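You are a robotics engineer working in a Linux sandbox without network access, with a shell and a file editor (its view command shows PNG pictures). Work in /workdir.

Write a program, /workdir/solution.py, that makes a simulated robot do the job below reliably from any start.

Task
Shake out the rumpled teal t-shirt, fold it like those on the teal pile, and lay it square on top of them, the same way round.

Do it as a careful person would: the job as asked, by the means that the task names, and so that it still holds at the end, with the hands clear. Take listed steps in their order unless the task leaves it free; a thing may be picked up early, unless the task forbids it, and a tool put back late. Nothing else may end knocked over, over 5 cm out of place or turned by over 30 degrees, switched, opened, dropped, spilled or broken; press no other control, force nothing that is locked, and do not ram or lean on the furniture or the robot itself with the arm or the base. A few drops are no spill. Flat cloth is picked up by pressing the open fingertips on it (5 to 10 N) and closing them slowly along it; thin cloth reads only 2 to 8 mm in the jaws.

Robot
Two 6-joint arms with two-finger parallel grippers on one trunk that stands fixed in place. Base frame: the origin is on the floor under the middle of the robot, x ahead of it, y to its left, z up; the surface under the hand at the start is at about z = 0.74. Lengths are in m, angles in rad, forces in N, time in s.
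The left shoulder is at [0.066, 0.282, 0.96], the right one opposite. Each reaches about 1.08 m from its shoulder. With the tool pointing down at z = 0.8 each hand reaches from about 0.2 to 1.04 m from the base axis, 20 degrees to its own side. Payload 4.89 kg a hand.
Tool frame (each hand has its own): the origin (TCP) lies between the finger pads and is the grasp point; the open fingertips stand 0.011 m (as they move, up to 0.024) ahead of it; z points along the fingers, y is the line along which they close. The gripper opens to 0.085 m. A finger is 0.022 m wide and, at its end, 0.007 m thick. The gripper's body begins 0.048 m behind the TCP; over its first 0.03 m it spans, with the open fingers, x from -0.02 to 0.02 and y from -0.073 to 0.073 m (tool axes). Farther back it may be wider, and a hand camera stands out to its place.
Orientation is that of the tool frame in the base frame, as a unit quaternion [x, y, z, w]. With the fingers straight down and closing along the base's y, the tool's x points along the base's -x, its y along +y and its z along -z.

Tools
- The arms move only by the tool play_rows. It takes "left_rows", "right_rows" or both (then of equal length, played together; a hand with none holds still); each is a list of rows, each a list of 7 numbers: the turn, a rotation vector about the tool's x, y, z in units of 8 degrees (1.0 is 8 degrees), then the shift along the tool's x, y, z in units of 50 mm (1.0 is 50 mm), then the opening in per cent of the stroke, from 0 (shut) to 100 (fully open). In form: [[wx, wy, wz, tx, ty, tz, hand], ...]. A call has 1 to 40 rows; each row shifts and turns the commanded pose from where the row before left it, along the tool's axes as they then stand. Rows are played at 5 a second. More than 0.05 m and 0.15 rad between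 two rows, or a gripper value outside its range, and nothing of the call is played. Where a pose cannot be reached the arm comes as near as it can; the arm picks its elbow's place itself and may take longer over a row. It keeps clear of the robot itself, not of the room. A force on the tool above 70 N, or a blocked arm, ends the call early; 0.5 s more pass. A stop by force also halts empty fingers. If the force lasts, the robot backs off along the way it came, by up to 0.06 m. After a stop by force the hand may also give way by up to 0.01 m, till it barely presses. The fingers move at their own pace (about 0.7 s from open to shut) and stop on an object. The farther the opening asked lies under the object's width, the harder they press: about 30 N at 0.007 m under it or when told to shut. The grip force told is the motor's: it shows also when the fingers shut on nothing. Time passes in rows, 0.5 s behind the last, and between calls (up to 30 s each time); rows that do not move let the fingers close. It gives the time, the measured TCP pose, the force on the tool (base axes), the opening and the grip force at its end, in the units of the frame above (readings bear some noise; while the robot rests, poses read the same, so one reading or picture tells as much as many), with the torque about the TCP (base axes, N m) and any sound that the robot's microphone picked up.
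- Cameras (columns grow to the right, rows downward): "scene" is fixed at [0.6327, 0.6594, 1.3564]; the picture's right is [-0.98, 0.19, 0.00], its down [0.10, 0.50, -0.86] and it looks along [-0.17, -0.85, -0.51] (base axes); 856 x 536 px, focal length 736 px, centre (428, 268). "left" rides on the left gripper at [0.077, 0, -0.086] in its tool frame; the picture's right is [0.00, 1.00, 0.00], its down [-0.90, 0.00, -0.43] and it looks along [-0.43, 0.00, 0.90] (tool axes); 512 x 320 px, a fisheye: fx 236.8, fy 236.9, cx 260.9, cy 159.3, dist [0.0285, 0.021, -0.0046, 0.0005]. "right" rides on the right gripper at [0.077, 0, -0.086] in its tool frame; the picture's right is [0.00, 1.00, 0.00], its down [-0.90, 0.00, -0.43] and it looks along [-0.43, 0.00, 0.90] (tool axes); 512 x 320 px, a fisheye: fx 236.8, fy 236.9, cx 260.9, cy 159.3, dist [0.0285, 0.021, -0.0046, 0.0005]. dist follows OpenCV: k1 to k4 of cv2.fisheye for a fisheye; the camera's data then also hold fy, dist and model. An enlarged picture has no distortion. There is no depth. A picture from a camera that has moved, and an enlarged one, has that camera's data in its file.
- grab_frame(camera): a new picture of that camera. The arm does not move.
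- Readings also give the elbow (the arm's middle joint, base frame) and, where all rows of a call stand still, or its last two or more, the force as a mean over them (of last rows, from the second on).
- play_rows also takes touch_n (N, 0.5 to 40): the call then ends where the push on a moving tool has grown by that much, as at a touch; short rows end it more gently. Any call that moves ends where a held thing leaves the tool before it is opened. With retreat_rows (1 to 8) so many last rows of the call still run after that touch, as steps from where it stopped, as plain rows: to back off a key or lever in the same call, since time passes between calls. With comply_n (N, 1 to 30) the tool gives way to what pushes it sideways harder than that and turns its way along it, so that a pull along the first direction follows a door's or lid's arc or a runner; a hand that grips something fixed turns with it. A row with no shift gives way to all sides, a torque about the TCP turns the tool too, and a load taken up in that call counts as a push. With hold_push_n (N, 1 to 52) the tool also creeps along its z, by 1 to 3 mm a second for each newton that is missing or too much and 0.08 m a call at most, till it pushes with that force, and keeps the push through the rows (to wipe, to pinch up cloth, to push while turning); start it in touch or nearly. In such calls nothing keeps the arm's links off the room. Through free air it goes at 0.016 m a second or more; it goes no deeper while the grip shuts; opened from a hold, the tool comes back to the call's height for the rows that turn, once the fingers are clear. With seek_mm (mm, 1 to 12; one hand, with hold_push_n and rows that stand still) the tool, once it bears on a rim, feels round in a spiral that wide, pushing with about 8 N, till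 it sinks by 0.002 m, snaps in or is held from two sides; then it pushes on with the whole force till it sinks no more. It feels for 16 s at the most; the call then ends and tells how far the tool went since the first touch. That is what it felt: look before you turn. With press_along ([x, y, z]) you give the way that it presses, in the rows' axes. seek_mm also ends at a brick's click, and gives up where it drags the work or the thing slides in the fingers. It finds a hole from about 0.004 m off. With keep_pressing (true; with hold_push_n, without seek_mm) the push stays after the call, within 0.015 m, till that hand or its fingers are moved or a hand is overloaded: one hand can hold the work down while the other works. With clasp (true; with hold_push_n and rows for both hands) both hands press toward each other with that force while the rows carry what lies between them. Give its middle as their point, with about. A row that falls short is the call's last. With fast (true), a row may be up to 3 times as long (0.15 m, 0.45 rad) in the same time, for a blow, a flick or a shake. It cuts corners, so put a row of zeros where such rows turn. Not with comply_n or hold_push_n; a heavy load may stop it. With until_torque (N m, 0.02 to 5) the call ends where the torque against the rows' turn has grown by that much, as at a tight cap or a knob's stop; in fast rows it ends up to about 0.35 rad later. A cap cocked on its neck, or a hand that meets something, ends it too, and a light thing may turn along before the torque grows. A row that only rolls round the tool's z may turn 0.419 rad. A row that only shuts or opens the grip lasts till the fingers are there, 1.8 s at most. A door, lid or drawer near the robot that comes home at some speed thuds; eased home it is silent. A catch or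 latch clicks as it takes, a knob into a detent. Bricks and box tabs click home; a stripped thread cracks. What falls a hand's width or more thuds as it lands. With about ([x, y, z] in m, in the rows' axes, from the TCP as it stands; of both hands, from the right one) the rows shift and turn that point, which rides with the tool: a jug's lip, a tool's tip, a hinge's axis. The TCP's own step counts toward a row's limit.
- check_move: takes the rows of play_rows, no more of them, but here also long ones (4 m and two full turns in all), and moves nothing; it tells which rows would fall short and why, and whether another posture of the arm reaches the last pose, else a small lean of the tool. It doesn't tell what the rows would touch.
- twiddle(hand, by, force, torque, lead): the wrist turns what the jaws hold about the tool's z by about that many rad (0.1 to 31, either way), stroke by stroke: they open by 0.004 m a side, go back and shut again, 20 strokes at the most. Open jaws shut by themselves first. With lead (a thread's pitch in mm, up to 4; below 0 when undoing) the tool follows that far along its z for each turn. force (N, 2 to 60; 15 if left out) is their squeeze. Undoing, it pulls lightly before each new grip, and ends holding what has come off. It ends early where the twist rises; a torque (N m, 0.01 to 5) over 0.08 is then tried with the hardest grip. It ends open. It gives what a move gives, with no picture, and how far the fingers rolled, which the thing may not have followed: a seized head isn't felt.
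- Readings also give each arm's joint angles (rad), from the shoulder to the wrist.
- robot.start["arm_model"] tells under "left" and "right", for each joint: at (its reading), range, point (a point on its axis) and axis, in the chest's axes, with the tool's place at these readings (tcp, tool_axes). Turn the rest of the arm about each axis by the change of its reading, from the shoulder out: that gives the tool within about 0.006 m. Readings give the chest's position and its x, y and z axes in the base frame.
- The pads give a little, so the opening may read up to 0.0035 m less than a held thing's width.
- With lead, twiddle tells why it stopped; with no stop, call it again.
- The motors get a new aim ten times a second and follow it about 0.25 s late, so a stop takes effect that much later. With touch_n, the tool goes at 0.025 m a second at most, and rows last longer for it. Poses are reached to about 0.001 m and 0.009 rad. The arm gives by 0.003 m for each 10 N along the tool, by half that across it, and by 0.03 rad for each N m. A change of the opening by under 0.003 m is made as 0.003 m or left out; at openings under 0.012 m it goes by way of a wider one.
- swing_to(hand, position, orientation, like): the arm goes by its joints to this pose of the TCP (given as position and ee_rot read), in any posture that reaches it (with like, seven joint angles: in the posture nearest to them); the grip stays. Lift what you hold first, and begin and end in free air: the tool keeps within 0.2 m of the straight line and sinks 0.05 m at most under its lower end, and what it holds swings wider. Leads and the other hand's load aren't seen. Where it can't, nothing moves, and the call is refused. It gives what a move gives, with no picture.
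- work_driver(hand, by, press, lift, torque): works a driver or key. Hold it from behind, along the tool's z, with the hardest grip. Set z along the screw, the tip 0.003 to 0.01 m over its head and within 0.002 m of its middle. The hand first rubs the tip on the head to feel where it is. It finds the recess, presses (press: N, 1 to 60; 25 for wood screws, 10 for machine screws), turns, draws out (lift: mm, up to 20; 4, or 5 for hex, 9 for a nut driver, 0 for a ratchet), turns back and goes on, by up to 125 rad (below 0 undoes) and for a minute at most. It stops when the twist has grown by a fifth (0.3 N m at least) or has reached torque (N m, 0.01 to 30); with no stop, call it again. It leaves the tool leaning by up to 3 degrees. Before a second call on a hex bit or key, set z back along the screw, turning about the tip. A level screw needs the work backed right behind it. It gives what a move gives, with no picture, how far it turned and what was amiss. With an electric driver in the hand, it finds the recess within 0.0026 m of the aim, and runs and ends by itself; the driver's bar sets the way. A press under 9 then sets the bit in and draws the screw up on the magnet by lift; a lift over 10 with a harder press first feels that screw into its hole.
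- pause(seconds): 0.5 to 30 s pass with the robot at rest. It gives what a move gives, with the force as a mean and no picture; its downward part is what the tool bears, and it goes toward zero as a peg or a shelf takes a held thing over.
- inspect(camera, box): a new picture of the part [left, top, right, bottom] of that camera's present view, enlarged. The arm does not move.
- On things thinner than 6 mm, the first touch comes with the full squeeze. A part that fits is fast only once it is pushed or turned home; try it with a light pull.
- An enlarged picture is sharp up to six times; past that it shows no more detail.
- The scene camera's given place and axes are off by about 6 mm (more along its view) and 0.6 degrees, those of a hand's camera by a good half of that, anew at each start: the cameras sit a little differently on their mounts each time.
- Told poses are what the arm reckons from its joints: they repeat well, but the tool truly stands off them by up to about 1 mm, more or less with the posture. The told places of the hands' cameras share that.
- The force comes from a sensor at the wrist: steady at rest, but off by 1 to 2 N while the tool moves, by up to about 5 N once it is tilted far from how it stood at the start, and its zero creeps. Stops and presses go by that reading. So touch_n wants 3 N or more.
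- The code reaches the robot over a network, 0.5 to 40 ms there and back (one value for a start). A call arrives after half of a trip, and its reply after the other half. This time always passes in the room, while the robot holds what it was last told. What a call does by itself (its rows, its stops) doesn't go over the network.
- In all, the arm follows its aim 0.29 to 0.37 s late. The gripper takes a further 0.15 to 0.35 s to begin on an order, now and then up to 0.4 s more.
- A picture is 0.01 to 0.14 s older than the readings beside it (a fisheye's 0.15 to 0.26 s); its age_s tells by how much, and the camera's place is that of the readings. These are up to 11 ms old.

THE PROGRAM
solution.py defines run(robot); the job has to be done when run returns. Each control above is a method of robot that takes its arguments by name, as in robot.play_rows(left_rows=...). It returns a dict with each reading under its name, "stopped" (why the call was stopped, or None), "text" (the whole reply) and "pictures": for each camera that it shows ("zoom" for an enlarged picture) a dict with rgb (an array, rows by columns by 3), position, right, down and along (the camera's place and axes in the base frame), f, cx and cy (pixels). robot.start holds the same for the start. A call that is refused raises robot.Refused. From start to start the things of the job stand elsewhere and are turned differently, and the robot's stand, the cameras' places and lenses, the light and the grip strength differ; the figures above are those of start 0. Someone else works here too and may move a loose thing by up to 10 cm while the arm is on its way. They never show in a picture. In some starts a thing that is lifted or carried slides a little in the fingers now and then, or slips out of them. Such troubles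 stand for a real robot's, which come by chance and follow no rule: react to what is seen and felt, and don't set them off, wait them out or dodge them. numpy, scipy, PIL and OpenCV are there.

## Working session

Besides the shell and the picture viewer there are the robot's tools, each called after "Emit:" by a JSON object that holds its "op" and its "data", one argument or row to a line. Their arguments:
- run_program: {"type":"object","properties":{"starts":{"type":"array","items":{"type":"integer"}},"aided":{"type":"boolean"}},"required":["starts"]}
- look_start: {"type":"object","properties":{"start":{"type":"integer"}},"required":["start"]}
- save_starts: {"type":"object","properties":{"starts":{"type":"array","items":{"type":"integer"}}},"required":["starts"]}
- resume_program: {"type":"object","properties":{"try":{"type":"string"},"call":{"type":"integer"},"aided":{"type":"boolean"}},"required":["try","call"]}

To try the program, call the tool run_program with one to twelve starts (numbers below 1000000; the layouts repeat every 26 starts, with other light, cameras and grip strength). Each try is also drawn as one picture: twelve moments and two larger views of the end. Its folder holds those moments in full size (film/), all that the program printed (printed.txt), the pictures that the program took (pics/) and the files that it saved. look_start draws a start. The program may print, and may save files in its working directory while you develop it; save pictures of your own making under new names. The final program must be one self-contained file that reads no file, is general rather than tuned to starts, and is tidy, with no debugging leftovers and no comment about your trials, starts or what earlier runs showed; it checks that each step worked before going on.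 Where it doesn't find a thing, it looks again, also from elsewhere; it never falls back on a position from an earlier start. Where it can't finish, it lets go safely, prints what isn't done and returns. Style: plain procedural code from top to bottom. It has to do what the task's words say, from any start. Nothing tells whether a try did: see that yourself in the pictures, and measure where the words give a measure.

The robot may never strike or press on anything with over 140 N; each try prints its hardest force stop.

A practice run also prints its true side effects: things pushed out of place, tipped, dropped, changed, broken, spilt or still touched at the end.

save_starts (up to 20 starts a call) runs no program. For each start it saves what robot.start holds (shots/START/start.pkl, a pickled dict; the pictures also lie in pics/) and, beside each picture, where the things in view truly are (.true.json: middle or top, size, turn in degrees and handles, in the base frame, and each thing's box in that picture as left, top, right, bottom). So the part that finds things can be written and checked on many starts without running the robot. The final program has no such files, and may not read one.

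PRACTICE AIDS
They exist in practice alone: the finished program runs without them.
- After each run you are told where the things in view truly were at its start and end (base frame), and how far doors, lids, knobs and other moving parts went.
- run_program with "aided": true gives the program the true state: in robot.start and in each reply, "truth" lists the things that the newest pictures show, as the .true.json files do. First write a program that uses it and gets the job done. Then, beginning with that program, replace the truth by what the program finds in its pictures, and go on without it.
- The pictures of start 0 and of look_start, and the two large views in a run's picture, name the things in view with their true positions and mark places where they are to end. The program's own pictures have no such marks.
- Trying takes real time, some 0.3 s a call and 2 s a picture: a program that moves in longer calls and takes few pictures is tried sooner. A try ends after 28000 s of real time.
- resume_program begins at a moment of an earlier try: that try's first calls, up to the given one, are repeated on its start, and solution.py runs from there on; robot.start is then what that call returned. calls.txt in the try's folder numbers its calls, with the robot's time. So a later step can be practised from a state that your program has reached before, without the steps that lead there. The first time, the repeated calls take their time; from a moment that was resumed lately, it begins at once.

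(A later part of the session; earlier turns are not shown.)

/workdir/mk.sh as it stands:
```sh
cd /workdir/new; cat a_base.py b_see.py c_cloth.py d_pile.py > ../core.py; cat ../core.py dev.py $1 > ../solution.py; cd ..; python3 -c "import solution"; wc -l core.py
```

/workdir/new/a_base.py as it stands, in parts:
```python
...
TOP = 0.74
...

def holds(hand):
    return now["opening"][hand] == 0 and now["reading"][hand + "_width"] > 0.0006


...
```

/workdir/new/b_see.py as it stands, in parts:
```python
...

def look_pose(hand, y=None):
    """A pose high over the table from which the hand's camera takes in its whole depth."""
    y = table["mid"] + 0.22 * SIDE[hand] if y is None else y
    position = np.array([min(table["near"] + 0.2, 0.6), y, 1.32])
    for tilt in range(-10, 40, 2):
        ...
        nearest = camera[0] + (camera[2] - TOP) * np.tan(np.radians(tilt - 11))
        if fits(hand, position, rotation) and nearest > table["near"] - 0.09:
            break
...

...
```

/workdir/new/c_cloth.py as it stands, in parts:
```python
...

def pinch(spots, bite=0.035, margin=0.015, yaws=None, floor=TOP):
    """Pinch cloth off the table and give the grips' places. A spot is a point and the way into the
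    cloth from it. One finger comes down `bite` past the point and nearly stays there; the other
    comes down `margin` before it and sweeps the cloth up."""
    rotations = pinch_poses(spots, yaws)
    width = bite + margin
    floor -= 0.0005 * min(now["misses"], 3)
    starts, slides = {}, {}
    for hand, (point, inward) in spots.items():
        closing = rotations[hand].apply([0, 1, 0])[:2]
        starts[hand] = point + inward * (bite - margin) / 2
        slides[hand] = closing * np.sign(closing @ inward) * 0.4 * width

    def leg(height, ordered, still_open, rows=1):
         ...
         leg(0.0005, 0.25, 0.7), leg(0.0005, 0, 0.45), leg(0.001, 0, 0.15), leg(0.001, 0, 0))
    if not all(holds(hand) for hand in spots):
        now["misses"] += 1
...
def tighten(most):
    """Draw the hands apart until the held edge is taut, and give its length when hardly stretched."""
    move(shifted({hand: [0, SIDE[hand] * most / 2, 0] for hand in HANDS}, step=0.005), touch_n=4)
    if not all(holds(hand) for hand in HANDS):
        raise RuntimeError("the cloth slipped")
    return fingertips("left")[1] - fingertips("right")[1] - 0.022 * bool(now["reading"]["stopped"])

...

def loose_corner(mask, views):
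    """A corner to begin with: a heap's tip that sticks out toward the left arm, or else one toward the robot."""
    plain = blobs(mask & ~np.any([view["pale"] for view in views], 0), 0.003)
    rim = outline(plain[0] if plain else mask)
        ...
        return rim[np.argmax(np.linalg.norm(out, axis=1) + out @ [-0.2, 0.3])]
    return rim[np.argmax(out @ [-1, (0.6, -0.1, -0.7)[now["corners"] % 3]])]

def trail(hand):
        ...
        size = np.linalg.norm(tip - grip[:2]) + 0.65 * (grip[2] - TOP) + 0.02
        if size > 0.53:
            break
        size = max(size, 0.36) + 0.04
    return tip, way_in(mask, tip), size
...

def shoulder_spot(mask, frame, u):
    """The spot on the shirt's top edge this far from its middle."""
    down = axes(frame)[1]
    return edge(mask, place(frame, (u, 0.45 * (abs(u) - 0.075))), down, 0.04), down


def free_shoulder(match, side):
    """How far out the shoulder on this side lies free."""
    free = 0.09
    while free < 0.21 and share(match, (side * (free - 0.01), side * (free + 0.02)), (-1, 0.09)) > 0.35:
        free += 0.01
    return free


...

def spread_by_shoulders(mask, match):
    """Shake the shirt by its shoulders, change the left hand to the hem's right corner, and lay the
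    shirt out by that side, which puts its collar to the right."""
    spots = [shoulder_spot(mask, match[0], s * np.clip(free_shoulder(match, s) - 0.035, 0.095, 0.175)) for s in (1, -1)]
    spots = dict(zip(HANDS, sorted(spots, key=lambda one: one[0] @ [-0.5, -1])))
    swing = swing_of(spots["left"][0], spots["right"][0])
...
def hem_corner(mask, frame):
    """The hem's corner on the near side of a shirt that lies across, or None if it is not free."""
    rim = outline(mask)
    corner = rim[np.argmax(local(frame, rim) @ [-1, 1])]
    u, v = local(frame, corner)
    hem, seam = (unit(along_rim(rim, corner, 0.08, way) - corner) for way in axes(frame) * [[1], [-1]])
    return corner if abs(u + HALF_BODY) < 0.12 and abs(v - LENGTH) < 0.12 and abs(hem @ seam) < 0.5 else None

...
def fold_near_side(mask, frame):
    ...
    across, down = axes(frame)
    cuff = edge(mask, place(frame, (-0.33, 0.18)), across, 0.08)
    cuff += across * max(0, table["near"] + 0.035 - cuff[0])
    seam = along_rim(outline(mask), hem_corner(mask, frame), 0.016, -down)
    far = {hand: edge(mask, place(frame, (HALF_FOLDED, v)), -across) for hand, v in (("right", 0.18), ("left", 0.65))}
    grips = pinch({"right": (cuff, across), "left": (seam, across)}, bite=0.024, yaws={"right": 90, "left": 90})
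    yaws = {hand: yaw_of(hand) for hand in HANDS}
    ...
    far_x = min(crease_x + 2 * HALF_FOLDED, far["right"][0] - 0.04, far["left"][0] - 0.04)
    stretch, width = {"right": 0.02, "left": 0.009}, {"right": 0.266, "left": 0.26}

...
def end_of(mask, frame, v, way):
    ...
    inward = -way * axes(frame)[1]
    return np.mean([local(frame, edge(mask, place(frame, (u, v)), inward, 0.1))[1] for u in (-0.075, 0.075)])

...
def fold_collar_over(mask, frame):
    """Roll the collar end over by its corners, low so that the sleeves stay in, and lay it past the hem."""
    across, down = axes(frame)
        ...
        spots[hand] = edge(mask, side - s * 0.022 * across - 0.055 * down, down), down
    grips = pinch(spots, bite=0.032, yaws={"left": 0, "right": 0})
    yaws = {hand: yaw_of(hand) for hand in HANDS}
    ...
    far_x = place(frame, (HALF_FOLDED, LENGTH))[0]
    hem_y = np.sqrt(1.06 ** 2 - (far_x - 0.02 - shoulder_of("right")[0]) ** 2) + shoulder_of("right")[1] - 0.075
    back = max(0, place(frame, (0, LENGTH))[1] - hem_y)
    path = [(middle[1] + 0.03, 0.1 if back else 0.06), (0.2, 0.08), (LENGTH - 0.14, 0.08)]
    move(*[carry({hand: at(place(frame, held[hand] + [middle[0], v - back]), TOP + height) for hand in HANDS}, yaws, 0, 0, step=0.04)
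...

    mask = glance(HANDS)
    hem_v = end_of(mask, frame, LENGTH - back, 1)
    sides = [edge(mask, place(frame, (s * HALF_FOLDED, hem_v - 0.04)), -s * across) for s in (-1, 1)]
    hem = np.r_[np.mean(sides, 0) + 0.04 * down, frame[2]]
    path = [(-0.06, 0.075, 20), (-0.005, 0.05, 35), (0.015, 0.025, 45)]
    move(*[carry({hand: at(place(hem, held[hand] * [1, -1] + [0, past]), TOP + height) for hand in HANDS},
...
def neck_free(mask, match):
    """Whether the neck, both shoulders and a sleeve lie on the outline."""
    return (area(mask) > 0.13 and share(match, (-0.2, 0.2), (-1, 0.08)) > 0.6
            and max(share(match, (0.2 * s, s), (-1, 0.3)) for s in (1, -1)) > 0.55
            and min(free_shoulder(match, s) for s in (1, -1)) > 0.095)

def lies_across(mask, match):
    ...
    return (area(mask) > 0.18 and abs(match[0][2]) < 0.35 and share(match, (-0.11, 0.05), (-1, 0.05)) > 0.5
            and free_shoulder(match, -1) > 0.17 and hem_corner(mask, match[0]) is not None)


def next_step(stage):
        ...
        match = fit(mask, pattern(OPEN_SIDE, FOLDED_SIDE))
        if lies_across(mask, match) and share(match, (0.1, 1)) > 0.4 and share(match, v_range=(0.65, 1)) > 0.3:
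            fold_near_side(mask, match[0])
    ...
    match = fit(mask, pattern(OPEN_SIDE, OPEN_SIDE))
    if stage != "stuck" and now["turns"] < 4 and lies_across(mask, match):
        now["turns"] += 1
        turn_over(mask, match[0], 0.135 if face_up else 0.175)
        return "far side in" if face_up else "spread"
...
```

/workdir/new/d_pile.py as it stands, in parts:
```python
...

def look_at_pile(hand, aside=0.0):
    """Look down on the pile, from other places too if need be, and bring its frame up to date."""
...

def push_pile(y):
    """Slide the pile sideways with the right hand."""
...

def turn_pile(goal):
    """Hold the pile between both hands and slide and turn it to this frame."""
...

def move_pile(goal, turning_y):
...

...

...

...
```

View /workdir/tmp/m1.png

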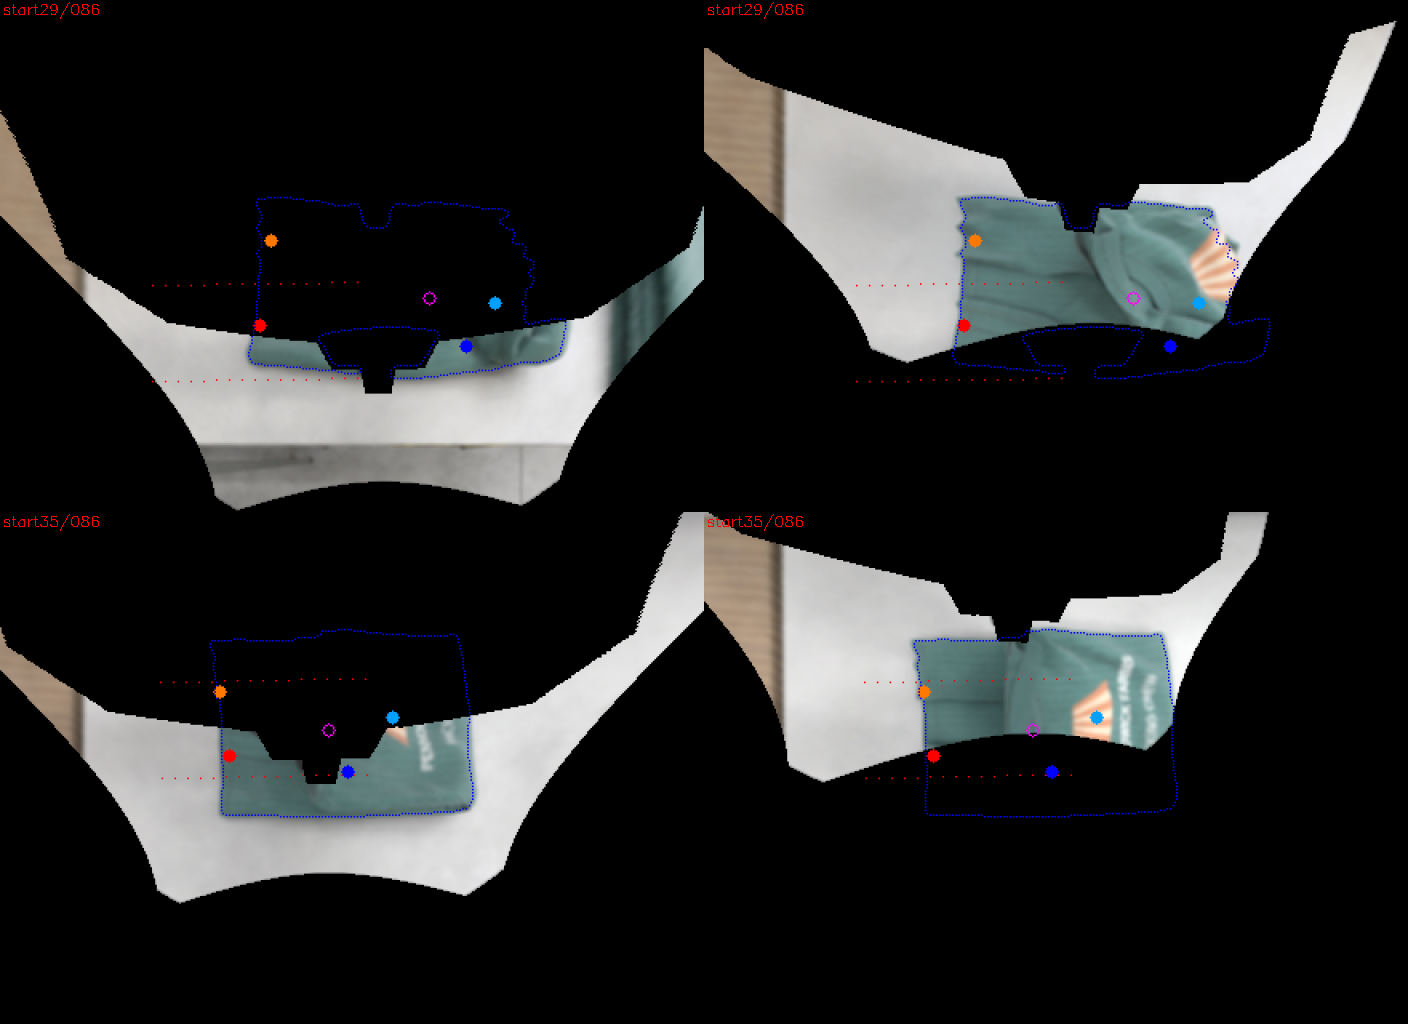

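```bash
cd /workdir; mkdir -p old021; cp new/*.py old021/; python3 - <<'E'
import re
def sub(fn,a,b):
    s=open('/workdir/new/'+fn).read(); assert s.count(a)==1,(fn,a,s.count(a)); open('/workdir/new/'+fn,'w').write(s.replace(a,b))
sub('a_base.py','''def holds(hand):
    return now["opening"][hand] == 0 and now["reading"][hand + "_width"] > 0.0006
''','''def holds(hand, least=0.0013):
    return now["opening"][hand] == 0 and now["reading"][hand + "_width"] > least


def check_grips():
    if not all(holds(hand) for hand in HANDS):
        raise RuntimeError("the cloth slipped")
''')
sub('c_cloth.py','''    move(shifted({hand: [0, SIDE[hand] * most / 2, 0] for hand in HANDS}, step=0.005), touch_n=4)
    if not all(holds(hand) for hand in HANDS):
        raise RuntimeError("the cloth slipped")
''','''    move(shifted({hand: [0, SIDE[hand] * most / 2, 0] for hand in HANDS}, step=0.005), touch_n=4)
    check_grips()
''')
sub('c_cloth.py','''    if not all(holds(hand) for hand in HANDS):
        raise RuntimeError("the cloth slipped")
    start = fingertips''','''    check_grips()
    start = fingertips''')
sub('c_cloth.py','''def pinch(spots, bite=0.035, margin=0.015, yaws=None, floor=TOP):
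    """Pinch cloth off the table and give the grips' places. A spot is a point and the way into the
    cloth from it. One finger comes down `bite` past the point and nearly stays there; the other
    comes down `margin` before it and sweeps the cloth up."""
    rotations = pinch_poses(spots, yaws)
    width = bite + margin
    floor -= 0.0005 * min(now["misses"], 3)
    starts, slides = {}, {}
    for hand, (point, inward) in spots.items():
        closing = rotations[hand].apply([0, 1, 0])[:2]
        starts[hand] = point + inward * (bite - margin) / 2
        slides[hand] = closing * np.sign(closing @ inward) * 0.4 * width
''','''def pinch(spots, bite=0.035, margin=0.015, yaws=None, floor=TOP, dip=0.0):
    """Pinch cloth off the table and give the grips' places. A spot is a point and the way into the
    cloth from it. One finger comes down `bite` past the point and nearly stays there; the other
    comes down `margin` before it, lower by `dip`, and sweeps the cloth up."""
    rotations = pinch_poses(spots, yaws)
    width = bite + margin
    floor -= 0.0005 * min(now["misses"], 3)
    dip += 0.0005 * min(now["misses"], 3)
    starts, slides = {}, {}
    for hand, (point, inward) in spots.items():
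        closing = rotations[hand].apply([0, 1, 0])
        closing *= np.sign(closing[:2] @ inward)
        rotations[hand] = Rotation.from_rotvec(np.cross(closing, [0, 0, dip / width])) * rotations[hand]
        starts[hand] = point + inward * (bite - margin) / 2
        slides[hand] = closing[:2] * 0.4 * width
''')
sub('c_cloth.py','if not all(holds(hand) for hand in spots):','if not all(holds(hand, 0.0018) for hand in spots):')
sub('c_cloth.py','''def loose_corner(mask, views):
    """A corner to begin with: a heap's tip that sticks out toward the left arm, or else one toward the robot."""
''','''def loose_corner(mask, views, match):
    """A point to begin with: a heap's tip that sticks out toward the left arm, the top edge of a free
    sleeve, or else a corner toward the robot."""
''')
sub('c_cloth.py','''    return rim[np.argmax(out @ [-1, (0.6''','''    sleeves = {s: share(match, (0.21 * s, 0.36 * s), (-1, 0.16)) for s in (1, -1)}
    side = max(sleeves, key=sleeves.get)
    if sleeves[side] > 0.55 and share(match) > 0.3 and now["corners"] % 4:
        return rim[np.argmin(np.linalg.norm(rim - place(match[0], (0.3 * side, 0.12)), axis=1))]
    return rim[np.argmax(out @ [-1, (0.6''')
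sub('c_cloth.py','''        if size > 0.53:
            break
''','''        if size > 0.95:
            move({hand: (None, None, 100), "rows": 3})
            raise RuntimeError("the cloth slipped")
        if size > 0.53:
            break
''')
sub('c_cloth.py','''def shoulder_spot(mask, frame, u):
    """The spot on the shirt's top edge this far from its middle."""
    down = axes(frame)[1]
    return edge(mask, place(frame, (u, 0.45 * (abs(u) - 0.075))), down, 0.04), down


def free_shoulder(match, side):
    """How far out the shoulder on this side lies free."""
    free = 0.09
    while free < 0.21 and share(match, (side * (free - 0.01), side * (free + 0.02)), (-1, 0.09)) > 0.35:
        free += 0.01
    return free
''','''def on_shoulder(frame, u, down=0.0):
    return place(frame, (u, 0.45 * (abs(u) - 0.075) + down))


def shoulder_spot(mask, frame, u):
    """The spot on the shirt's top edge this far from its middle."""
    down = axes(frame)[1]
    return edge(mask, on_shoulder(frame, u), down, 0.04), down


def free_shoulder(mask, frame, side):
    """How far out the shoulder on this side lies on the outline."""
    for u in np.arange(0.08, 0.225, 0.01):
        if mask[cell(on_shoulder(frame, side * u, -0.03))] or not mask[cell(on_shoulder(frame, side * u, 0.03))]:
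            break
    return u
''')
sub('c_cloth.py','''def spread_by_shoulders(mask, match):''','''def spread_by_shoulders(mask, frame):''')
sub('c_cloth.py','''    spots = [shoulder_spot(mask, match[0], s * np.clip(free_shoulder(match, s) - 0.035, 0.095, 0.175)) for s in (1, -1)]
''','''    spots = [shoulder_spot(mask, frame, s * min(free_shoulder(mask, frame, s) - 0.045, 0.175)) for s in (1, -1)]
''')
sub('c_cloth.py','abs(u + HALF_BODY) < 0.12 and abs(v - LENGTH) < 0.12','abs(u + HALF_BODY) < 0.14 and abs(v - LENGTH) < 0.14')
sub('c_cloth.py','''    cuff = edge(mask, place(frame, (-0.33, 0.18)), across, 0.08)
    cuff += across * max(0, table["near"] + 0.035 - cuff[0])
    seam = along_rim(outline(mask), hem_corner(mask, frame), 0.016, -down)
''','''    rim = outline(mask)
    rim = rim[rim[:, 0] > table["near"] + 0.025]
    cuff = rim[np.argmin(local(frame, rim) @ [1, 0.25])] + 0.006 * down
    seam = along_rim(rim, hem_corner(mask, frame), 0.016, -down)
''')
sub('c_cloth.py','bite=0.024, yaws={"right": 90, "left": 90})','bite=0.028, yaws={"right": 90, "left": 90}, dip=0.0007)')
sub('c_cloth.py','{"right": 0.266, "left": 0.26}','{"right": 0.273, "left": 0.276}')
sub('c_cloth.py','inward, 0.1))[1] for u in','inward, 0.2))[1] for u in')
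sub('c_cloth.py','''    grips = pinch(spots, bite=0.032, yaws={"left": 0, "right": 0})''','''    grips = pinch(spots, bite=0.034, yaws={"left": 0, "right": 0}, dip=0.002)''')
sub('c_cloth.py','''shoulder_of("right")[1] - 0.075''','''shoulder_of("right")[1] - 0.1''')
sub('c_cloth.py','''(0.2, 0.08), (LENGTH - 0.14, 0.08)]''','''(0.2, 0.08), (0.36, 0.09), (LENGTH - 0.15, 0.15)]''')
sub('c_cloth.py','''
    mask = glance(HANDS)
    hem_v''','''
    check_grips()
    mask = glance(HANDS)
    hem_v''')
sub('c_cloth.py','''[(-0.06, 0.075, 20), (-0.005, 0.05, 35), (0.015, 0.025, 45)]''','''[(-0.04, 0.16, 10), (0.0, 0.09, 25), (0.038, 0.025, 35)]''')
sub('c_cloth.py','''Roll the collar end over by its corners, low so that the sleeves stay in, and lay it past the hem."""''','''Roll the collar end over by its corners and lay it past the hem. The hands begin low so that the
    sleeves stay in, and rise so that the upper half does not drag the lower one along."""''')
sub('c_cloth.py','''            and min(free_shoulder(match, s) for s in (1, -1)) > 0.095)''','''            and min(free_shoulder(mask, match[0], s) for s in (1, -1)) > 0.145)''')
sub('c_cloth.py','''share(match, (-0.2, 0.2), (-1, 0.08)) > 0.6''','''share(match, (-0.11, 0.11), (-1, 0.05)) > 0.5''')
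sub('c_cloth.py','''            and free_shoulder(match, -1) > 0.17 and hem_corner(mask, match[0]) is not None)
''','''            and free_shoulder(mask, match[0], -1) > 0.175 and hem_corner(mask, match[0]) is not None)


def far_side_even(mask, match):
    """Whether the far edge is straight and half a pile's width from the neck, with the near sleeve out."""
    frame, levels = match[0], np.linspace(0.06, 0.63, 7)
    far = [local(frame, edge(mask, place(frame, (HALF_FOLDED, v)), -axes(frame)[0], 0.15))[0] for v in levels]
    line = np.polyval(np.polyfit(levels, far, 1), levels)
    return (abs(far[0] - HALF_FOLDED) < LEEWAY and np.abs(far - line).max() < LEEWAY and abs(line[-1] - HALF_FOLDED) < 0.04
            and mask[cell(place(frame, (-0.28, 0.135)))])
''')
sub('c_cloth.py','''if lies_across(mask, match) and share(match, (0.1, 1)) > 0.4 and share(match, v_range=(0.65, 1)) > 0.3:''','''if lies_across(mask, match) and far_side_even(mask, match):''')
sub('c_cloth.py','''now["turns"] < 4 and''','''now["turns"] < 6 and''')
sub('c_cloth.py','''0.135 if face_up else 0.175)''','''0.135 if face_up else min(0.175, free_shoulder(mask, match[0], -1) - 0.03))''')
sub('c_cloth.py','spread_by_shoulders(mask, match)\n        return','spread_by_shoulders(mask, match[0])\n        return')
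sub('c_cloth.py','loose_corner(mask, views)\n','loose_corner(mask, views, match)\n')

sub('b_see.py','''def look_pose(hand, y=None):
    """A pose high over the table from which the hand's camera takes in its whole depth."""
    y = table["mid"] + 0.22 * SIDE[hand] if y is None else y
    position = np.array([min(table["near"] + 0.2, 0.6), y, 1.32])''','''def look_pose(hand, y, near=0.0):
    """A pose high over the table from which the hand's camera takes in its depth from x = near on."""
    near = max(near, table["near"])
    position = np.array([min(near + 0.2, 0.6), y, 1.32])''')
sub('b_see.py','nearest > table["near"] - 0.09:','nearest > near - 0.09:')

s=open('/workdir/new/d_pile.py').read()
a=s.index('def look_at_pile'); b=s.index('def push_pile')
s=s[:a]+'''def view_pile(hand, aside):
    """A view from above the pile, or this far to the left of it."""
    other, (x, y) = OTHER[hand], table["pile"][:2] + [0, aside]
    move({hand: look_pose(hand, y, x - 0.17), other: look_pose(other, SIDE[other] * max(SIDE[other] * y + 0.5, 0))}, fast=True)
    return take_views([hand])[0]


def look_at_pile():
    """Look down on the pile, from other places too if need be, and bring its frame up to date."""
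    for aside in (0, 0.12, -0.08):
        view = view_pile("right", aside)
        if follow_pile(view):
            return view
    raise RuntimeError("the pile is not where it should be")


'''+s[b:]
a=s.index('def turn_pile'); b=s.index('def move_pile')
s=s[:a]+'''def clamp_pile(first):
    """Close in on the pile's sides until both hands press on it, and give their clearance then."""
    for clear in np.arange(first, -0.016, -0.0015):
        move(at_sides(SIDE, table["pile"], clear))
        if min(np.linalg.norm(now["reading"][hand + "_wrist_force"][:2]) for hand in HANDS) > 5:
            return clear
    move(at_sides(SIDE, table["pile"], 0.025, rows=2))
    raise RuntimeError("the hands did not meet the pile")


def turn_pile(goal):
    """Hold the pile between both hands and slide and turn it to this frame."""
    start, clear = table["pile"], 0.001
    come_down_beside(SIDE)
    move(at_sides(SIDE, start, 0.004, rows=4))
    for parts in np.linspace(0, 1, 19)[1:].reshape(3, -1):
        clear = clamp_pile(clear)
        move(*[at_sides(SIDE, start + (goal - start) * part, clear) for part in parts])
        table["pile"] = start + (goal - start) * parts[-1]
    move(at_sides(SIDE, goal, 0.02, rows=2), at_sides(SIDE, goal, 0.025, 0.085))


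'''+s[b:]
a=s.index('def draw_onto_pile'); b=s.index('# ---------------------------------------------------------------- the job')
s=s[:a]+'''def draw_onto_pile(length):
    """Pinch the shirt's fold with both hands and draw it along onto the pile, or tell that it is there.
    The fold is carried high, so that little of the shirt's weight drags on the pile."""
    view = view_pile("left", 0.12)
    frame, width, total = folded_frame(stack_mask(view))
    pile = table["pile"] = np.r_[place(frame, (0, (total - FOLDED_LENGTH) / 2)), frame[2]]
    mask = find_shirt([view])
    if mask is not None and area(mask) > 1.6 * HALF_FOLDED * length:
        frame, width, length = folded_frame(mask)
        floor, inset = TOP, 0
    elif total < FOLDED_LENGTH + 0.012 + LEEWAY:
        return True
    else:
        frame = np.r_[place(frame, (0, (length - total) / 2)), frame[2]]
        floor, inset = PILE_TOP, 0.02
    down = axes(frame)[1]
    spots = {hand: (place(frame, (SIDE[hand] * (width / 2 - 0.035), length / 2 - inset)), -down) for hand in HANDS}
    grips = pinch(spots, 0.033, 0.017, {"left": 0, "right": 0}, floor + 0.002)
    yaws = {hand: yaw_of(hand) + np.degrees(pile[2] - frame[2]) for hand in HANDS}
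    ends = {hand: place(pile, local(frame, grip) * [1.01, 1]) for hand, grip in grips.items()}
    distance = np.linalg.norm(ends["left"] - grips["left"])
    rise = min(0.1, distance)
    high = 1 - 0.5 * rise / distance

    def along(part, height):
        tips = {hand: at(grips[hand] + (ends[hand] - grips[hand]) * part, PILE_TOP + 0.02 + height) for hand in HANDS}
        return carry(tips, yaws, angle_of(-down), 20 * part, at(0.035 * down, 0.07), step=0.025)

    move(along(0.03, 0), *[along(high * part, rise) for part in (0.25, 0.6, 1)], along(1, 0))
    release({hand: axes(pile)[1] for hand in HANDS}, 0.025)
    return False


'''+s[b:]
s=s.replace('look_at_pile("right")','look_at_pile()').replace('draw_onto_pile, width, length)','draw_onto_pile, length)').replace('    frame, width, length = folded_frame(glance(HANDS))','    frame, _, length = folded_frame(glance(HANDS))')
open('/workdir/new/d_pile.py','w').write(s)
E
sh mk.sh; cat > tmp/t21.py <<'E'
exec(open('/workdir/tmp/off.py').read())
S=[]
for f in sys.argv[1:]: S+=pickle.load(open(f,'rb'))
R=[]
for s in S:
    table.clear(); table.update(s['table']); m=np.unpackbits(s['mask']).reshape(MAP_X.shape)
    if area(m)<0.12: continue
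    mt=fit(m,pattern(OPEN_SIDE,OPEN_SIDE)); nk=np.array(s['T']['neck'][:2])
    err=np.linalg.norm(place(mt[0],(0,0.02))-nk); K=np.array(s['T']['own_corners'])[:,:2]
    sl={q:share(mt,(0.21*q,0.36*q),(-1,0.16)) for q in (1,-1)}; q=max(sl,key=sl.get)
    cerr=np.linalg.norm(K[2:]-place(mt[0],(q*0.35,0.17)),axis=1).min()
    ev=''
    if lies_across(m,mt):
        mh=fit(m,pattern(OPEN_SIDE,FOLDED_SIDE))
        try: ev='EVEN' if lies_across(m,mh) and far_side_even(m,mh) else ''
        except RuntimeError: ev='err'
    act='ACROSS' if lies_across(m,mt) else 'NECK' if neck_free(m,mt) else 'SLEEVE' if sl[q]>0.55 and share(mt)>0.3 else '-'
    R.append((act,err,'%-17s A%.3f all %.2f err %.3f neck %.2f sleeve %.2f free %.2f %.2f top %.2f cerr %.3f ang %.2f %s'%(s['name'],area(m),share(mt),err,share(mt,(-.11,.11),(-1,.05)),max(share(mt,(q*.2,q*1),(-1,.3)) for q in (1,-1)),free_shoulder(m,mt[0],-1),free_shoulder(m,mt[0],1),sl[q],cerr,mt[0][2],ev)))
for r in sorted(R): print(r[0],r[2])
E
python3 tmp/t21.py tmp/set1.pkl tmp/set2.pkl > tmp/o21.txt; grep -v ^ACROSS tmp/o21.txt | sed 's/_start/:/'; grep ^ACROSS tmp/o21.txt | grep -E "021_|err 0.0[3-9]|err 0.[1-9]. " | sed 's/_start/:/'
```

```text
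1161 core.py
- 021:26/129   A0.250 all 0.28 err 0.000 neck 0.73 sleeve 0.69 free 0.22 0.14 top 0.78 cerr 0.013 ang -0.02 
- 021:39/084   A0.154 all 0.21 err 0.003 neck 0.88 sleeve 0.43 free 0.22 0.17 top 0.91 cerr 0.023 ang -0.67 
- 021:39/166   A0.189 all 0.28 err 0.004 neck 0.75 sleeve 0.88 free 0.22 0.14 top 0.95 cerr 0.017 ang -0.89 
- 021:26/090   A0.179 all 0.25 err 0.005 neck 0.95 sleeve 0.50 free 0.21 0.22 top 0.80 cerr 0.014 ang -2.46 
- 009:3/078    A0.220 all 0.42 err 0.005 neck 0.81 sleeve 0.50 free 0.22 0.10 top 0.50 cerr 0.376 ang -3.09 
- 021:26/052   A0.178 all 0.20 err 0.007 neck 0.61 sleeve 0.45 free 0.08 0.22 top 0.95 cerr 0.025 ang -2.39 
- 019:13/025   A0.176 all 0.27 err 0.010 neck 0.53 sleeve 0.72 free 0.08 0.22 top 0.88 cerr 0.020 ang -2.51 
- 020:3/026    A0.179 all 0.30 err 0.012 neck 0.66 sleeve 0.84 free 0.09 0.22 top 0.93 cerr 0.019 ang -2.37 
- 021:29/102   A0.159 all 0.28 err 0.012 neck 0.83 sleeve 0.75 free 0.22 0.13 top 0.90 cerr 0.019 ang -0.49 
- 007:17/018   A0.186 all 0.28 err 0.013 neck 0.77 sleeve 0.30 free 0.22 0.22 top 0.29 cerr 0.102 ang -2.49 
- 009:13/022   A0.193 all 0.23 err 0.014 neck 0.82 sleeve 0.50 free 0.22 0.22 top 0.96 cerr 0.016 ang -2.40 
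- 019:9/105    A0.218 all 0.25 err 0.017 neck 0.19 sleeve 0.59 free 0.22 0.08 top 0.84 cerr 0.031 ang 0.46 
- 009:6/036    A0.262 all 0.44 err 0.021 neck 0.73 sleeve 0.50 free 0.22 0.15 top 0.50 cerr 0.277 ang -2.97 
- 019:9/067    A0.243 all 0.36 err 0.021 neck 0.42 sleeve 0.62 free 0.22 0.12 top 0.52 cerr 0.018 ang 0.06 
- 020:3/044    A0.167 all 0.25 err 0.024 neck 0.39 sleeve 0.74 free 0.22 0.22 top 0.94 cerr 0.016 ang -0.90 
- 019:3/083    A0.217 all 0.28 err 0.024 neck 0.04 sleeve 0.83 free 0.22 0.08 top 0.88 cerr 0.023 ang 0.48 
- 021:43/133   A0.169 all 0.21 err 0.030 neck 0.80 sleeve 0.44 free 0.22 0.21 top 0.65 cerr 0.036 ang -0.71 
- 007:6/028    A0.240 all 0.34 err 0.042 neck 0.63 sleeve 0.55 free 0.22 0.22 top 0.50 cerr 0.098 ang -2.81 
- 009:17/016   A0.177 all 0.21 err 0.049 neck 0.35 sleeve 0.10 free 0.22 0.20 top 0.08 cerr 0.133 ang -2.39 
- 020:0/118    A0.203 all 0.33 err 0.051 neck 0.17 sleeve 0.12 free 0.08 0.08 top 0.01 cerr 0.268 ang -0.01 
- 009:3/064    A0.219 all 0.48 err 0.068 neck 0.51 sleeve 0.50 free 0.08 0.08 top 0.50 cerr 0.399 ang -3.05 
- 008:6/016    A0.181 all 0.29 err 0.074 neck 0.35 sleeve 0.40 free 0.22 0.22 top 0.69 cerr 0.082 ang -2.39 
- 008:17/016   A0.187 all 0.28 err 0.079 neck 0.34 sleeve 0.36 free 0.22 0.22 top 0.61 cerr 0.093 ang -2.34 
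- 019:13/042   A0.139 all 0.16 err 0.084 neck 0.79 sleeve 0.30 free 0.09 0.22 top 0.55 cerr 0.106 ang -2.74 
- 021:39/122   A0.191 all 0.26 err 0.086 neck 0.19 sleeve 0.09 free 0.22 0.08 top 0.14 cerr 0.134 ang 0.30 
- 020:3/115    A0.167 all 0.53 err 0.088 neck 0.03 sleeve 0.50 free 0.08 0.08 top 0.50 cerr 0.378 ang -0.10 
- 021:35/080   A0.173 all 0.30 err 0.101 neck 0.32 sleeve 0.10 free 0.16 0.08 top 0.04 cerr 0.183 ang 0.02 
- 007:22/036   A0.249 all 0.48 err 0.112 neck 0.50 sleeve 0.06 free 0.08 0.08 top 0.00 cerr 0.123 ang -1.61 
- 009:13/071   A0.178 all 0.56 err 0.125 neck 0.51 sleeve 0.50 free 0.18 0.08 top 0.50 cerr 0.448 ang -3.04 
- 007:3/024    A0.180 all 0.25 err 0.128 neck 0.37 sleeve 0.25 free 0.22 0.22 top 0.36 cerr 0.134 ang -2.30 
- 021:48/131   A0.168 all 0.31 err 0.128 neck 0.35 sleeve 0.28 free 0.16 0.08 top 0.08 cerr 0.179 ang -0.02 
- 007:3/034    A0.157 all 0.25 err 0.135 neck 0.46 sleeve 0.73 free 0.22 0.08 top 0.80 cerr 0.013 ang -2.62 
- 019:0/114    A0.204 all 0.28 err 0.138 neck 0.00 sleeve 0.04 free 0.08 0.08 top 0.00 cerr 0.431 ang 0.32 
- 011:13/010   A0.175 all 0.53 err 0.139 neck 0.79 sleeve 0.50 free 0.19 0.08 top 0.50 cerr 0.419 ang -2.97 
- 020:13/032   A0.184 all 0.19 err 0.144 neck 0.76 sleeve 0.16 free 0.22 0.22 top 0.38 cerr 0.126 ang -2.08 
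- 009:22/024   A0.194 all 0.37 err 0.184 neck 0.01 sleeve 0.29 free 0.08 0.08 top 0.41 cerr 0.074 ang 2.65 
- 021:43/171   A0.181 all 0.21 err 0.185 neck 0.22 sleeve 0.12 free 0.08 0.22 top 0.08 cerr 0.094 ang 2.70 
- 020:13/129   A0.169 all 0.21 err 0.190 neck 0.32 sleeve 0.08 free 0.19 0.08 top 0.01 cerr 0.335 ang -3.14 
- 020:0/059    A0.148 all 0.29 err 0.192 neck 0.00 sleeve 0.19 free 0.08 0.08 top 0.28 cerr 0.053 ang 2.46 
- 009:22/066   A0.215 all 0.24 err 0.198 neck 0.51 sleeve 0.46 free 0.15 0.08 top 0.13 cerr 0.186 ang -3.12 
- 009:22/038   A0.203 all 0.31 err 0.202 neck 0.00 sleeve 0.26 free 0.08 0.08 top 0.03 cerr 0.116 ang 3.14 
- 009:22/052   A0.210 all 0.30 err 0.209 neck 0.00 sleeve 0.38 free 0.08 0.08 top 0.37 cerr 0.170 ang -3.13 
- 008:22/024   A0.191 all 0.32 err 0.211 neck 0.00 sleeve 0.36 free 0.08 0.08 top 0.28 cerr 0.035 ang 2.64 
- 009:22/080   A0.209 all 0.24 err 0.213 neck 0.65 sleeve 0.29 free 0.13 0.16 top 0.06 cerr 0.252 ang 3.12 
- 009:6/022    A0.185 all 0.26 err 0.230 neck 0.00 sleeve 0.08 free 0.08 0.08 top 0.00 cerr 0.085 ang 2.51 
- 019:3/121    A0.213 all 0.23 err 0.265 neck 0.21 sleeve 0.57 free 0.22 0.22 top 0.85 cerr 0.395 ang -0.81 
- 009:6/049    A0.239 all 0.29 err 0.272 neck 0.60 sleeve 0.65 free 0.10 0.22 top 0.74 cerr 0.199 ang 2.43 
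- 021:29/141   A0.239 all 0.45 err 0.345 neck 0.00 sleeve 0.10 free 0.08 0.08 top 0.00 cerr 0.068 ang 1.56 
- 020:22/100   A0.173 all 0.17 err 0.394 neck 0.71 sleeve 0.25 free 0.22 0.20 top 0.58 cerr 0.103 ang -1.42 
- 007:17/028   A0.188 all 0.20 err 0.432 neck 0.61 sleeve 0.28 free 0.21 0.22 top 0.33 cerr 0.387 ang -0.53 
- 021:29/122   A0.201 all 0.22 err 0.479 neck 0.18 sleeve 0.69 free 0.08 0.22 top 0.87 cerr 0.400 ang 2.99 
- 021:39/147   A0.154 all 0.21 err 0.491 neck 0.28 sleeve 0.49 free 0.22 0.08 top 0.96 cerr 0.440 ang -1.96 
- 020:17/064   A0.238 all 0.51 err 0.504 neck 0.50 sleeve 0.21 free 0.08 0.08 top 0.50 cerr 0.466 ang -1.58 
- 007:22/026   A0.161 all 0.23 err 0.631 neck 0.19 sleeve 0.61 free 0.22 0.08 top 0.79 cerr 0.176 ang -0.28 
- 009:6/057    A0.183 all 0.43 err 0.639 neck 0.73 sleeve 0.50 free 0.08 0.22 top 0.50 cerr 0.614 ang -0.23 
- 020:13/099   A0.198 all 0.34 err 0.652 neck 0.55 sleeve 0.08 free 0.19 0.08 top 0.04 cerr 0.452 ang 3.12 
- 020:9/079    A0.182 all 0.31 err 0.659 neck 0.57 sleeve 0.09 free 0.19 0.08 top 0.02 cerr 0.443 ang 3.08 
- 010:13/010   A0.157 all 0.51 err 0.663 neck 0.63 sleeve 0.50 free 0.08 0.16 top 0.50 cerr 0.570 ang 0.19 
- 021:29/080   A0.174 all 0.49 err 0.663 neck 0.42 sleeve 0.50 free 0.21 0.08 top 0.50 cerr 0.540 ang -3.09 
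- 015:13/021   A0.291 all 0.60 err 0.850 neck 0.49 sleeve 0.11 free 0.19 0.22 top 0.05 cerr 0.316 ang 1.57 
- 015:13/010   A0.292 all 0.61 err 1.123 neck 0.55 sleeve 0.13 free 0.19 0.22 top 0.09 cerr 0.574 ang 1.57 
NECK 019:9/122    A0.189 all 0.28 err 0.002 neck 0.91 sleeve 0.56 free 0.22 0.21 top 0.88 cerr 0.028 ang -0.57 
NECK 021:39/046   A0.170 all 0.27 err 0.003 neck 0.53 sleeve 0.65 free 0.22 0.22 top 0.94 cerr 0.020 ang -1.01 
NECK 009:13/063   A0.264 all 0.90 err 0.007 neck 0.92 sleeve 0.79 free 0.22 0.15 top 0.92 cerr 0.023 ang -3.07 
NECK 021:26/109   A0.214 all 0.46 err 0.008 neck 0.90 sleeve 0.80 free 0.22 0.22 top 0.88 cerr 0.024 ang -2.29 
NECK 020:3/062    A0.214 all 0.48 err 0.008 neck 0.79 sleeve 0.79 free 0.22 0.22 top 0.95 cerr 0.022 ang -2.30 
NECK 009:3/022    A0.202 all 0.43 err 0.008 neck 0.86 sleeve 0.72 free 0.22 0.22 top 0.73 cerr 0.014 ang -2.41 
NECK 019:3/041    A0.200 all 0.38 err 0.009 neck 0.86 sleeve 0.87 free 0.19 0.22 top 0.96 cerr 0.017 ang -2.46 
NECK 021:48/090   A0.212 all 0.45 err 0.010 neck 0.89 sleeve 0.86 free 0.22 0.22 top 0.94 cerr 0.019 ang -0.87 
NECK 021:29/160   A0.205 all 0.40 err 0.010 neck 0.92 sleeve 0.84 free 0.22 0.22 top 0.92 cerr 0.027 ang -0.88 
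NECK 020:17/121   A0.177 all 0.25 err 0.012 neck 0.71 sleeve 0.66 free 0.22 0.20 top 0.94 cerr 0.020 ang -0.64 
NECK 021:35/027   A0.207 all 0.43 err 0.012 neck 0.73 sleeve 0.71 free 0.22 0.22 top 0.74 cerr 0.019 ang -2.36 
NECK 019:22/033   A0.220 all 0.46 err 0.012 neck 0.81 sleeve 0.86 free 0.22 0.22 top 0.95 cerr 0.023 ang -2.37 
NECK 021:29/027   A0.229 all 0.38 err 0.012 neck 0.82 sleeve 0.89 free 0.22 0.22 top 0.98 cerr 0.018 ang -2.43 
NECK 009:17/030   A0.207 all 0.46 err 0.012 neck 0.89 sleeve 0.67 free 0.22 0.19 top 0.79 cerr 0.024 ang 3.02 
NECK 019:9/084    A0.196 all 0.43 err 0.013 neck 0.84 sleeve 0.82 free 0.22 0.22 top 0.89 cerr 0.017 ang -0.75 
NECK 019:0/131    A0.203 all 0.38 err 0.014 neck 0.68 sleeve 0.87 free 0.22 0.22 top 0.94 cerr 0.026 ang -0.77 
NECK 009:0/030    A0.189 all 0.41 err 0.014 neck 0.91 sleeve 0.72 free 0.22 0.21 top 0.98 cerr 0.022 ang 3.08 
NECK 020:22/118   A0.224 all 0.46 err 0.014 neck 0.78 sleeve 0.82 free 0.22 0.22 top 0.91 cerr 0.029 ang -2.31 
NECK 008:0/024    A0.192 all 0.43 err 0.014 neck 0.91 sleeve 0.81 free 0.22 0.22 top 0.94 cerr 0.022 ang -2.40 
NECK 020:0/077    A0.184 all 0.43 err 0.014 neck 0.86 sleeve 0.88 free 0.22 0.22 top 0.97 cerr 0.022 ang -2.31 
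NECK 019:3/100    A0.194 all 0.34 err 0.014 neck 0.73 sleeve 0.81 free 0.22 0.22 top 0.90 cerr 0.019 ang -0.92 
NECK 007:9/024    A0.231 all 0.44 err 0.014 neck 0.81 sleeve 0.65 free 0.20 0.22 top 0.96 cerr 0.012 ang -0.84 
NECK 020:13/058   A0.210 all 0.42 err 0.015 neck 0.83 sleeve 0.80 free 0.22 0.22 top 0.87 cerr 0.032 ang -2.20 
NECK 009:13/050   A0.292 all 0.85 err 0.015 neck 0.82 sleeve 0.81 free 0.22 0.20 top 0.90 cerr 0.027 ang 3.08 
NECK 019:9/025    A0.198 all 0.31 err 0.016 neck 0.85 sleeve 0.80 free 0.19 0.22 top 0.90 cerr 0.018 ang -2.47 
NECK 021:39/027   A0.213 all 0.43 err 0.016 neck 0.64 sleeve 0.78 free 0.22 0.22 top 0.87 cerr 0.016 ang -2.36 
NECK 008:3/022    A0.226 all 0.50 err 0.016 neck 0.61 sleeve 0.79 free 0.22 0.22 top 0.93 cerr 0.018 ang -2.27 
NECK 020:22/081   A0.215 all 0.46 err 0.016 neck 0.88 sleeve 0.82 free 0.22 0.22 top 0.92 cerr 0.020 ang -2.33 
NECK 020:17/082   A0.168 all 0.24 err 0.016 neck 0.66 sleeve 0.64 free 0.22 0.22 top 0.91 cerr 0.027 ang -0.80 
NECK 021:48/027   A0.173 all 0.35 err 0.016 neck 0.82 sleeve 0.58 free 0.22 0.22 top 0.59 cerr 0.016 ang -2.43 
NECK 019:0/033    A0.225 all 0.49 err 0.016 neck 0.83 sleeve 0.74 free 0.22 0.22 top 0.90 cerr 0.012 ang -2.28 
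NECK 020:17/046   A0.204 all 0.42 err 0.016 neck 0.56 sleeve 0.85 free 0.22 0.22 top 0.96 cerr 0.029 ang -2.22 
NECK 020:13/050   A0.203 all 0.40 err 0.016 neck 0.84 sleeve 0.86 free 0.22 0.22 top 0.94 cerr 0.022 ang -2.19 
NECK 009:13/036   A0.296 all 0.77 err 0.017 neck 0.74 sleeve 0.89 free 0.22 0.22 top 0.96 cerr 0.028 ang 3.06 
NECK 020:9/026    A0.207 all 0.41 err 0.017 neck 0.87 sleeve 0.88 free 0.22 0.22 top 0.96 cerr 0.022 ang -2.49 
NECK 021:43/046   A0.217 all 0.40 err 0.018 neck 0.82 sleeve 0.80 free 0.22 0.22 top 0.98 cerr 0.027 ang -2.40 
NECK 008:6/027    A0.206 all 0.59 err 0.019 neck 0.92 sleeve 0.83 free 0.22 0.17 top 0.95 cerr 0.029 ang 3.04 
NECK 007:6/018    A0.200 all 0.36 err 0.021 neck 0.69 sleeve 0.77 free 0.22 0.22 top 0.95 cerr 0.024 ang -2.38 
NECK 019:3/138    A0.242 all 0.53 err 0.022 neck 0.77 sleeve 0.84 free 0.22 0.22 top 0.96 cerr 0.031 ang -0.81 
SLEEVE 007:13/024   A0.196 all 0.31 err 0.006 neck 0.69 sleeve 0.44 free 0.22 0.14 top 0.60 cerr 0.052 ang -0.91 
SLEEVE 008:3/033    A0.222 all 0.61 err 0.007 neck 0.96 sleeve 0.81 free 0.22 0.11 top 0.91 cerr 0.027 ang -3.12 
SLEEVE 009:3/050    A0.178 all 0.54 err 0.008 neck 0.96 sleeve 0.84 free 0.22 0.09 top 0.93 cerr 0.024 ang -3.04 
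SLEEVE 008:0/035    A0.222 all 0.53 err 0.011 neck 0.96 sleeve 0.82 free 0.22 0.14 top 0.80 cerr 0.038 ang -3.06 
SLEEVE 009:3/036    A0.211 all 0.51 err 0.015 neck 0.92 sleeve 0.85 free 0.22 0.11 top 0.98 cerr 0.023 ang -3.08 
SLEEVE 021:26/071   A0.254 all 0.54 err 0.015 neck 0.61 sleeve 0.81 free 0.08 0.22 top 0.81 cerr 0.026 ang 2.88 
SLEEVE 009:0/016    A0.186 all 0.33 err 0.016 neck 0.41 sleeve 0.62 free 0.22 0.22 top 0.66 cerr 0.022 ang -2.44 
SLEEVE 021:26/160   A0.232 all 0.38 err 0.023 neck 0.33 sleeve 0.86 free 0.22 0.22 top 0.95 cerr 0.014 ang -0.72 
SLEEVE 020:9/117    A0.228 all 0.48 err 0.025 neck 0.40 sleeve 0.86 free 0.22 0.22 top 0.92 cerr 0.019 ang -0.74 
SLEEVE 007:9/034    A0.195 all 0.35 err 0.074 neck 0.01 sleeve 0.83 free 0.08 0.08 top 0.88 cerr 0.023 ang -0.13 
SLEEVE 020:22/045   A0.221 all 0.42 err 0.074 neck 0.07 sleeve 0.84 free 0.08 0.22 top 0.89 cerr 0.031 ang 2.75 
SLEEVE 021:39/103   A0.207 all 0.49 err 0.089 neck 0.13 sleeve 0.79 free 0.22 0.08 top 0.93 cerr 0.028 ang 0.45 
SLEEVE 021:26/033   A0.187 all 0.35 err 0.159 neck 0.02 sleeve 0.79 free 0.08 0.08 top 0.89 cerr 0.028 ang 2.66 
SLEEVE 020:0/041    A0.177 all 0.32 err 0.219 neck 0.00 sleeve 0.68 free 0.08 0.08 top 0.81 cerr 0.033 ang 2.61 
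SLEEVE 008:13/022   A0.192 all 0.30 err 0.321 neck 0.00 sleeve 0.56 free 0.08 0.08 top 0.78 cerr 0.028 ang 2.52 
SLEEVE 020:22/063   A0.178 all 0.31 err 0.626 neck 0.11 sleeve 0.66 free 0.22 0.08 top 0.91 cerr 0.189 ang 0.01 
ACROSS 021:43/078   A0.260 all 0.42 err 0.005 neck 0.93 sleeve 0.62 free 0.22 0.18 top 0.93 cerr 0.024 ang -0.02 
ACROSS 021:43/102   A0.251 all 0.35 err 0.005 neck 0.95 sleeve 0.43 free 0.22 0.17 top 0.54 cerr 0.018 ang 0.02 
ACROSS 021:48/122   A0.266 all 0.52 err 0.008 neck 0.98 sleeve 0.86 free 0.22 0.16 top 0.90 cerr 0.018 ang -0.00 EVEN
ACROSS 021:48/047   A0.265 all 0.47 err 0.008 neck 0.92 sleeve 0.87 free 0.22 0.17 top 0.97 cerr 0.017 ang 0.05 EVEN
ACROSS 021:35/047   A0.277 all 0.58 err 0.009 neck 0.89 sleeve 0.90 free 0.22 0.16 top 0.99 cerr 0.022 ang 0.05 
ACROSS 021:48/059   A0.264 all 0.48 err 0.009 neck 0.81 sleeve 0.58 free 0.22 0.17 top 0.62 cerr 0.015 ang 0.01 EVEN
ACROSS 021:43/066   A0.272 all 0.38 err 0.009 neck 0.88 sleeve 0.85 free 0.22 0.17 top 0.99 cerr 0.020 ang 0.04 EVEN
ACROSS 020:9/070    A0.254 all 0.47 err 0.010 neck 0.86 sleeve 0.47 free 0.22 0.14 top 0.48 cerr 0.052 ang 0.02 EVEN
ACROSS 021:43/090   A0.232 all 0.40 err 0.010 neck 0.87 sleeve 0.78 free 0.22 0.13 top 0.94 cerr 0.014 ang -0.04 
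ACROSS 021:35/071   A0.255 all 0.55 err 0.011 neck 0.88 sleeve 0.76 free 0.22 0.14 top 0.73 cerr 0.025 ang 0.03 EVEN
ACROSS 021:29/047   A0.255 all 0.47 err 0.011 neck 0.88 sleeve 0.89 free 0.22 0.15 top 0.97 cerr 0.024 ang 0.04 EVEN
ACROSS 020:9/058    A0.271 all 0.47 err 0.014 neck 0.92 sleeve 0.45 free 0.22 0.18 top 0.65 cerr 0.061 ang -0.00 
ACROSS 020:3/082    A0.260 all 0.37 err 0.014 neck 0.83 sleeve 0.86 free 0.22 0.16 top 0.97 cerr 0.031 ang -0.03 EVEN
ACROSS 021:29/059   A0.262 all 0.53 err 0.015 neck 0.80 sleeve 0.85 free 0.22 0.18 top 0.89 cerr 0.026 ang -0.01 
ACROSS 021:29/071   A0.245 all 0.51 err 0.015 neck 0.87 sleeve 0.72 free 0.22 0.14 top 0.82 cerr 0.011 ang -0.00 EVEN
ACROSS 021:35/059   A0.255 all 0.41 err 0.018 neck 0.81 sleeve 0.39 free 0.22 0.17 top 0.28 cerr 0.052 ang 0.02 EVEN
ACROSS 020:0/109    A0.263 all 0.57 err 0.019 neck 0.95 sleeve 0.86 free 0.22 0.16 top 0.94 cerr 0.032 ang -0.00 EVEN
ACROSS 021:43/114   A0.233 all 0.37 err 0.019 neck 0.88 sleeve 0.69 free 0.22 0.12 top 0.89 cerr 0.010 ang -0.05 
ACROSS 020:0/097    A0.270 all 0.40 err 0.022 neck 0.90 sleeve 0.85 free 0.22 0.16 top 0.93 cerr 0.030 ang 0.02 
ACROSS 021:48/071   A0.230 all 0.37 err 0.024 neck 0.69 sleeve 0.23 free 0.22 0.12 top 0.05 cerr 0.057 ang 0.04 
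ACROSS 020:13/078   A0.255 all 0.45 err 0.025 neck 0.84 sleeve 0.85 free 0.22 0.15 top 0.92 cerr 0.030 ang -0.01 EVEN
ACROSS 021:48/110   A0.257 all 0.49 err 0.027 neck 0.57 sleeve 0.87 free 0.22 0.15 top 0.91 cerr 0.033 ang -0.01 EVEN
ACROSS 019:0/067    A0.278 all 0.55 err 0.028 neck 0.89 sleeve 0.88 free 0.22 0.18 top 0.94 cerr 0.033 ang 0.01 
ACROSS 019:3/062    A0.274 all 0.36 err 0.028 neck 0.79 sleeve 0.90 free 0.22 0.15 top 0.97 cerr 0.031 ang 0.04 EVEN
ACROSS 019:0/093    A0.269 all 0.37 err 0.038 neck 0.86 sleeve 0.33 free 0.22 0.19 top 0.58 cerr 0.051 ang -0.02 
ACROSS 021:26/180   A0.255 all 0.27 err 0.050 neck 0.66 sleeve 0.27 free 0.22 0.14 top 0.42 cerr 0.070 ang 0.07 
```

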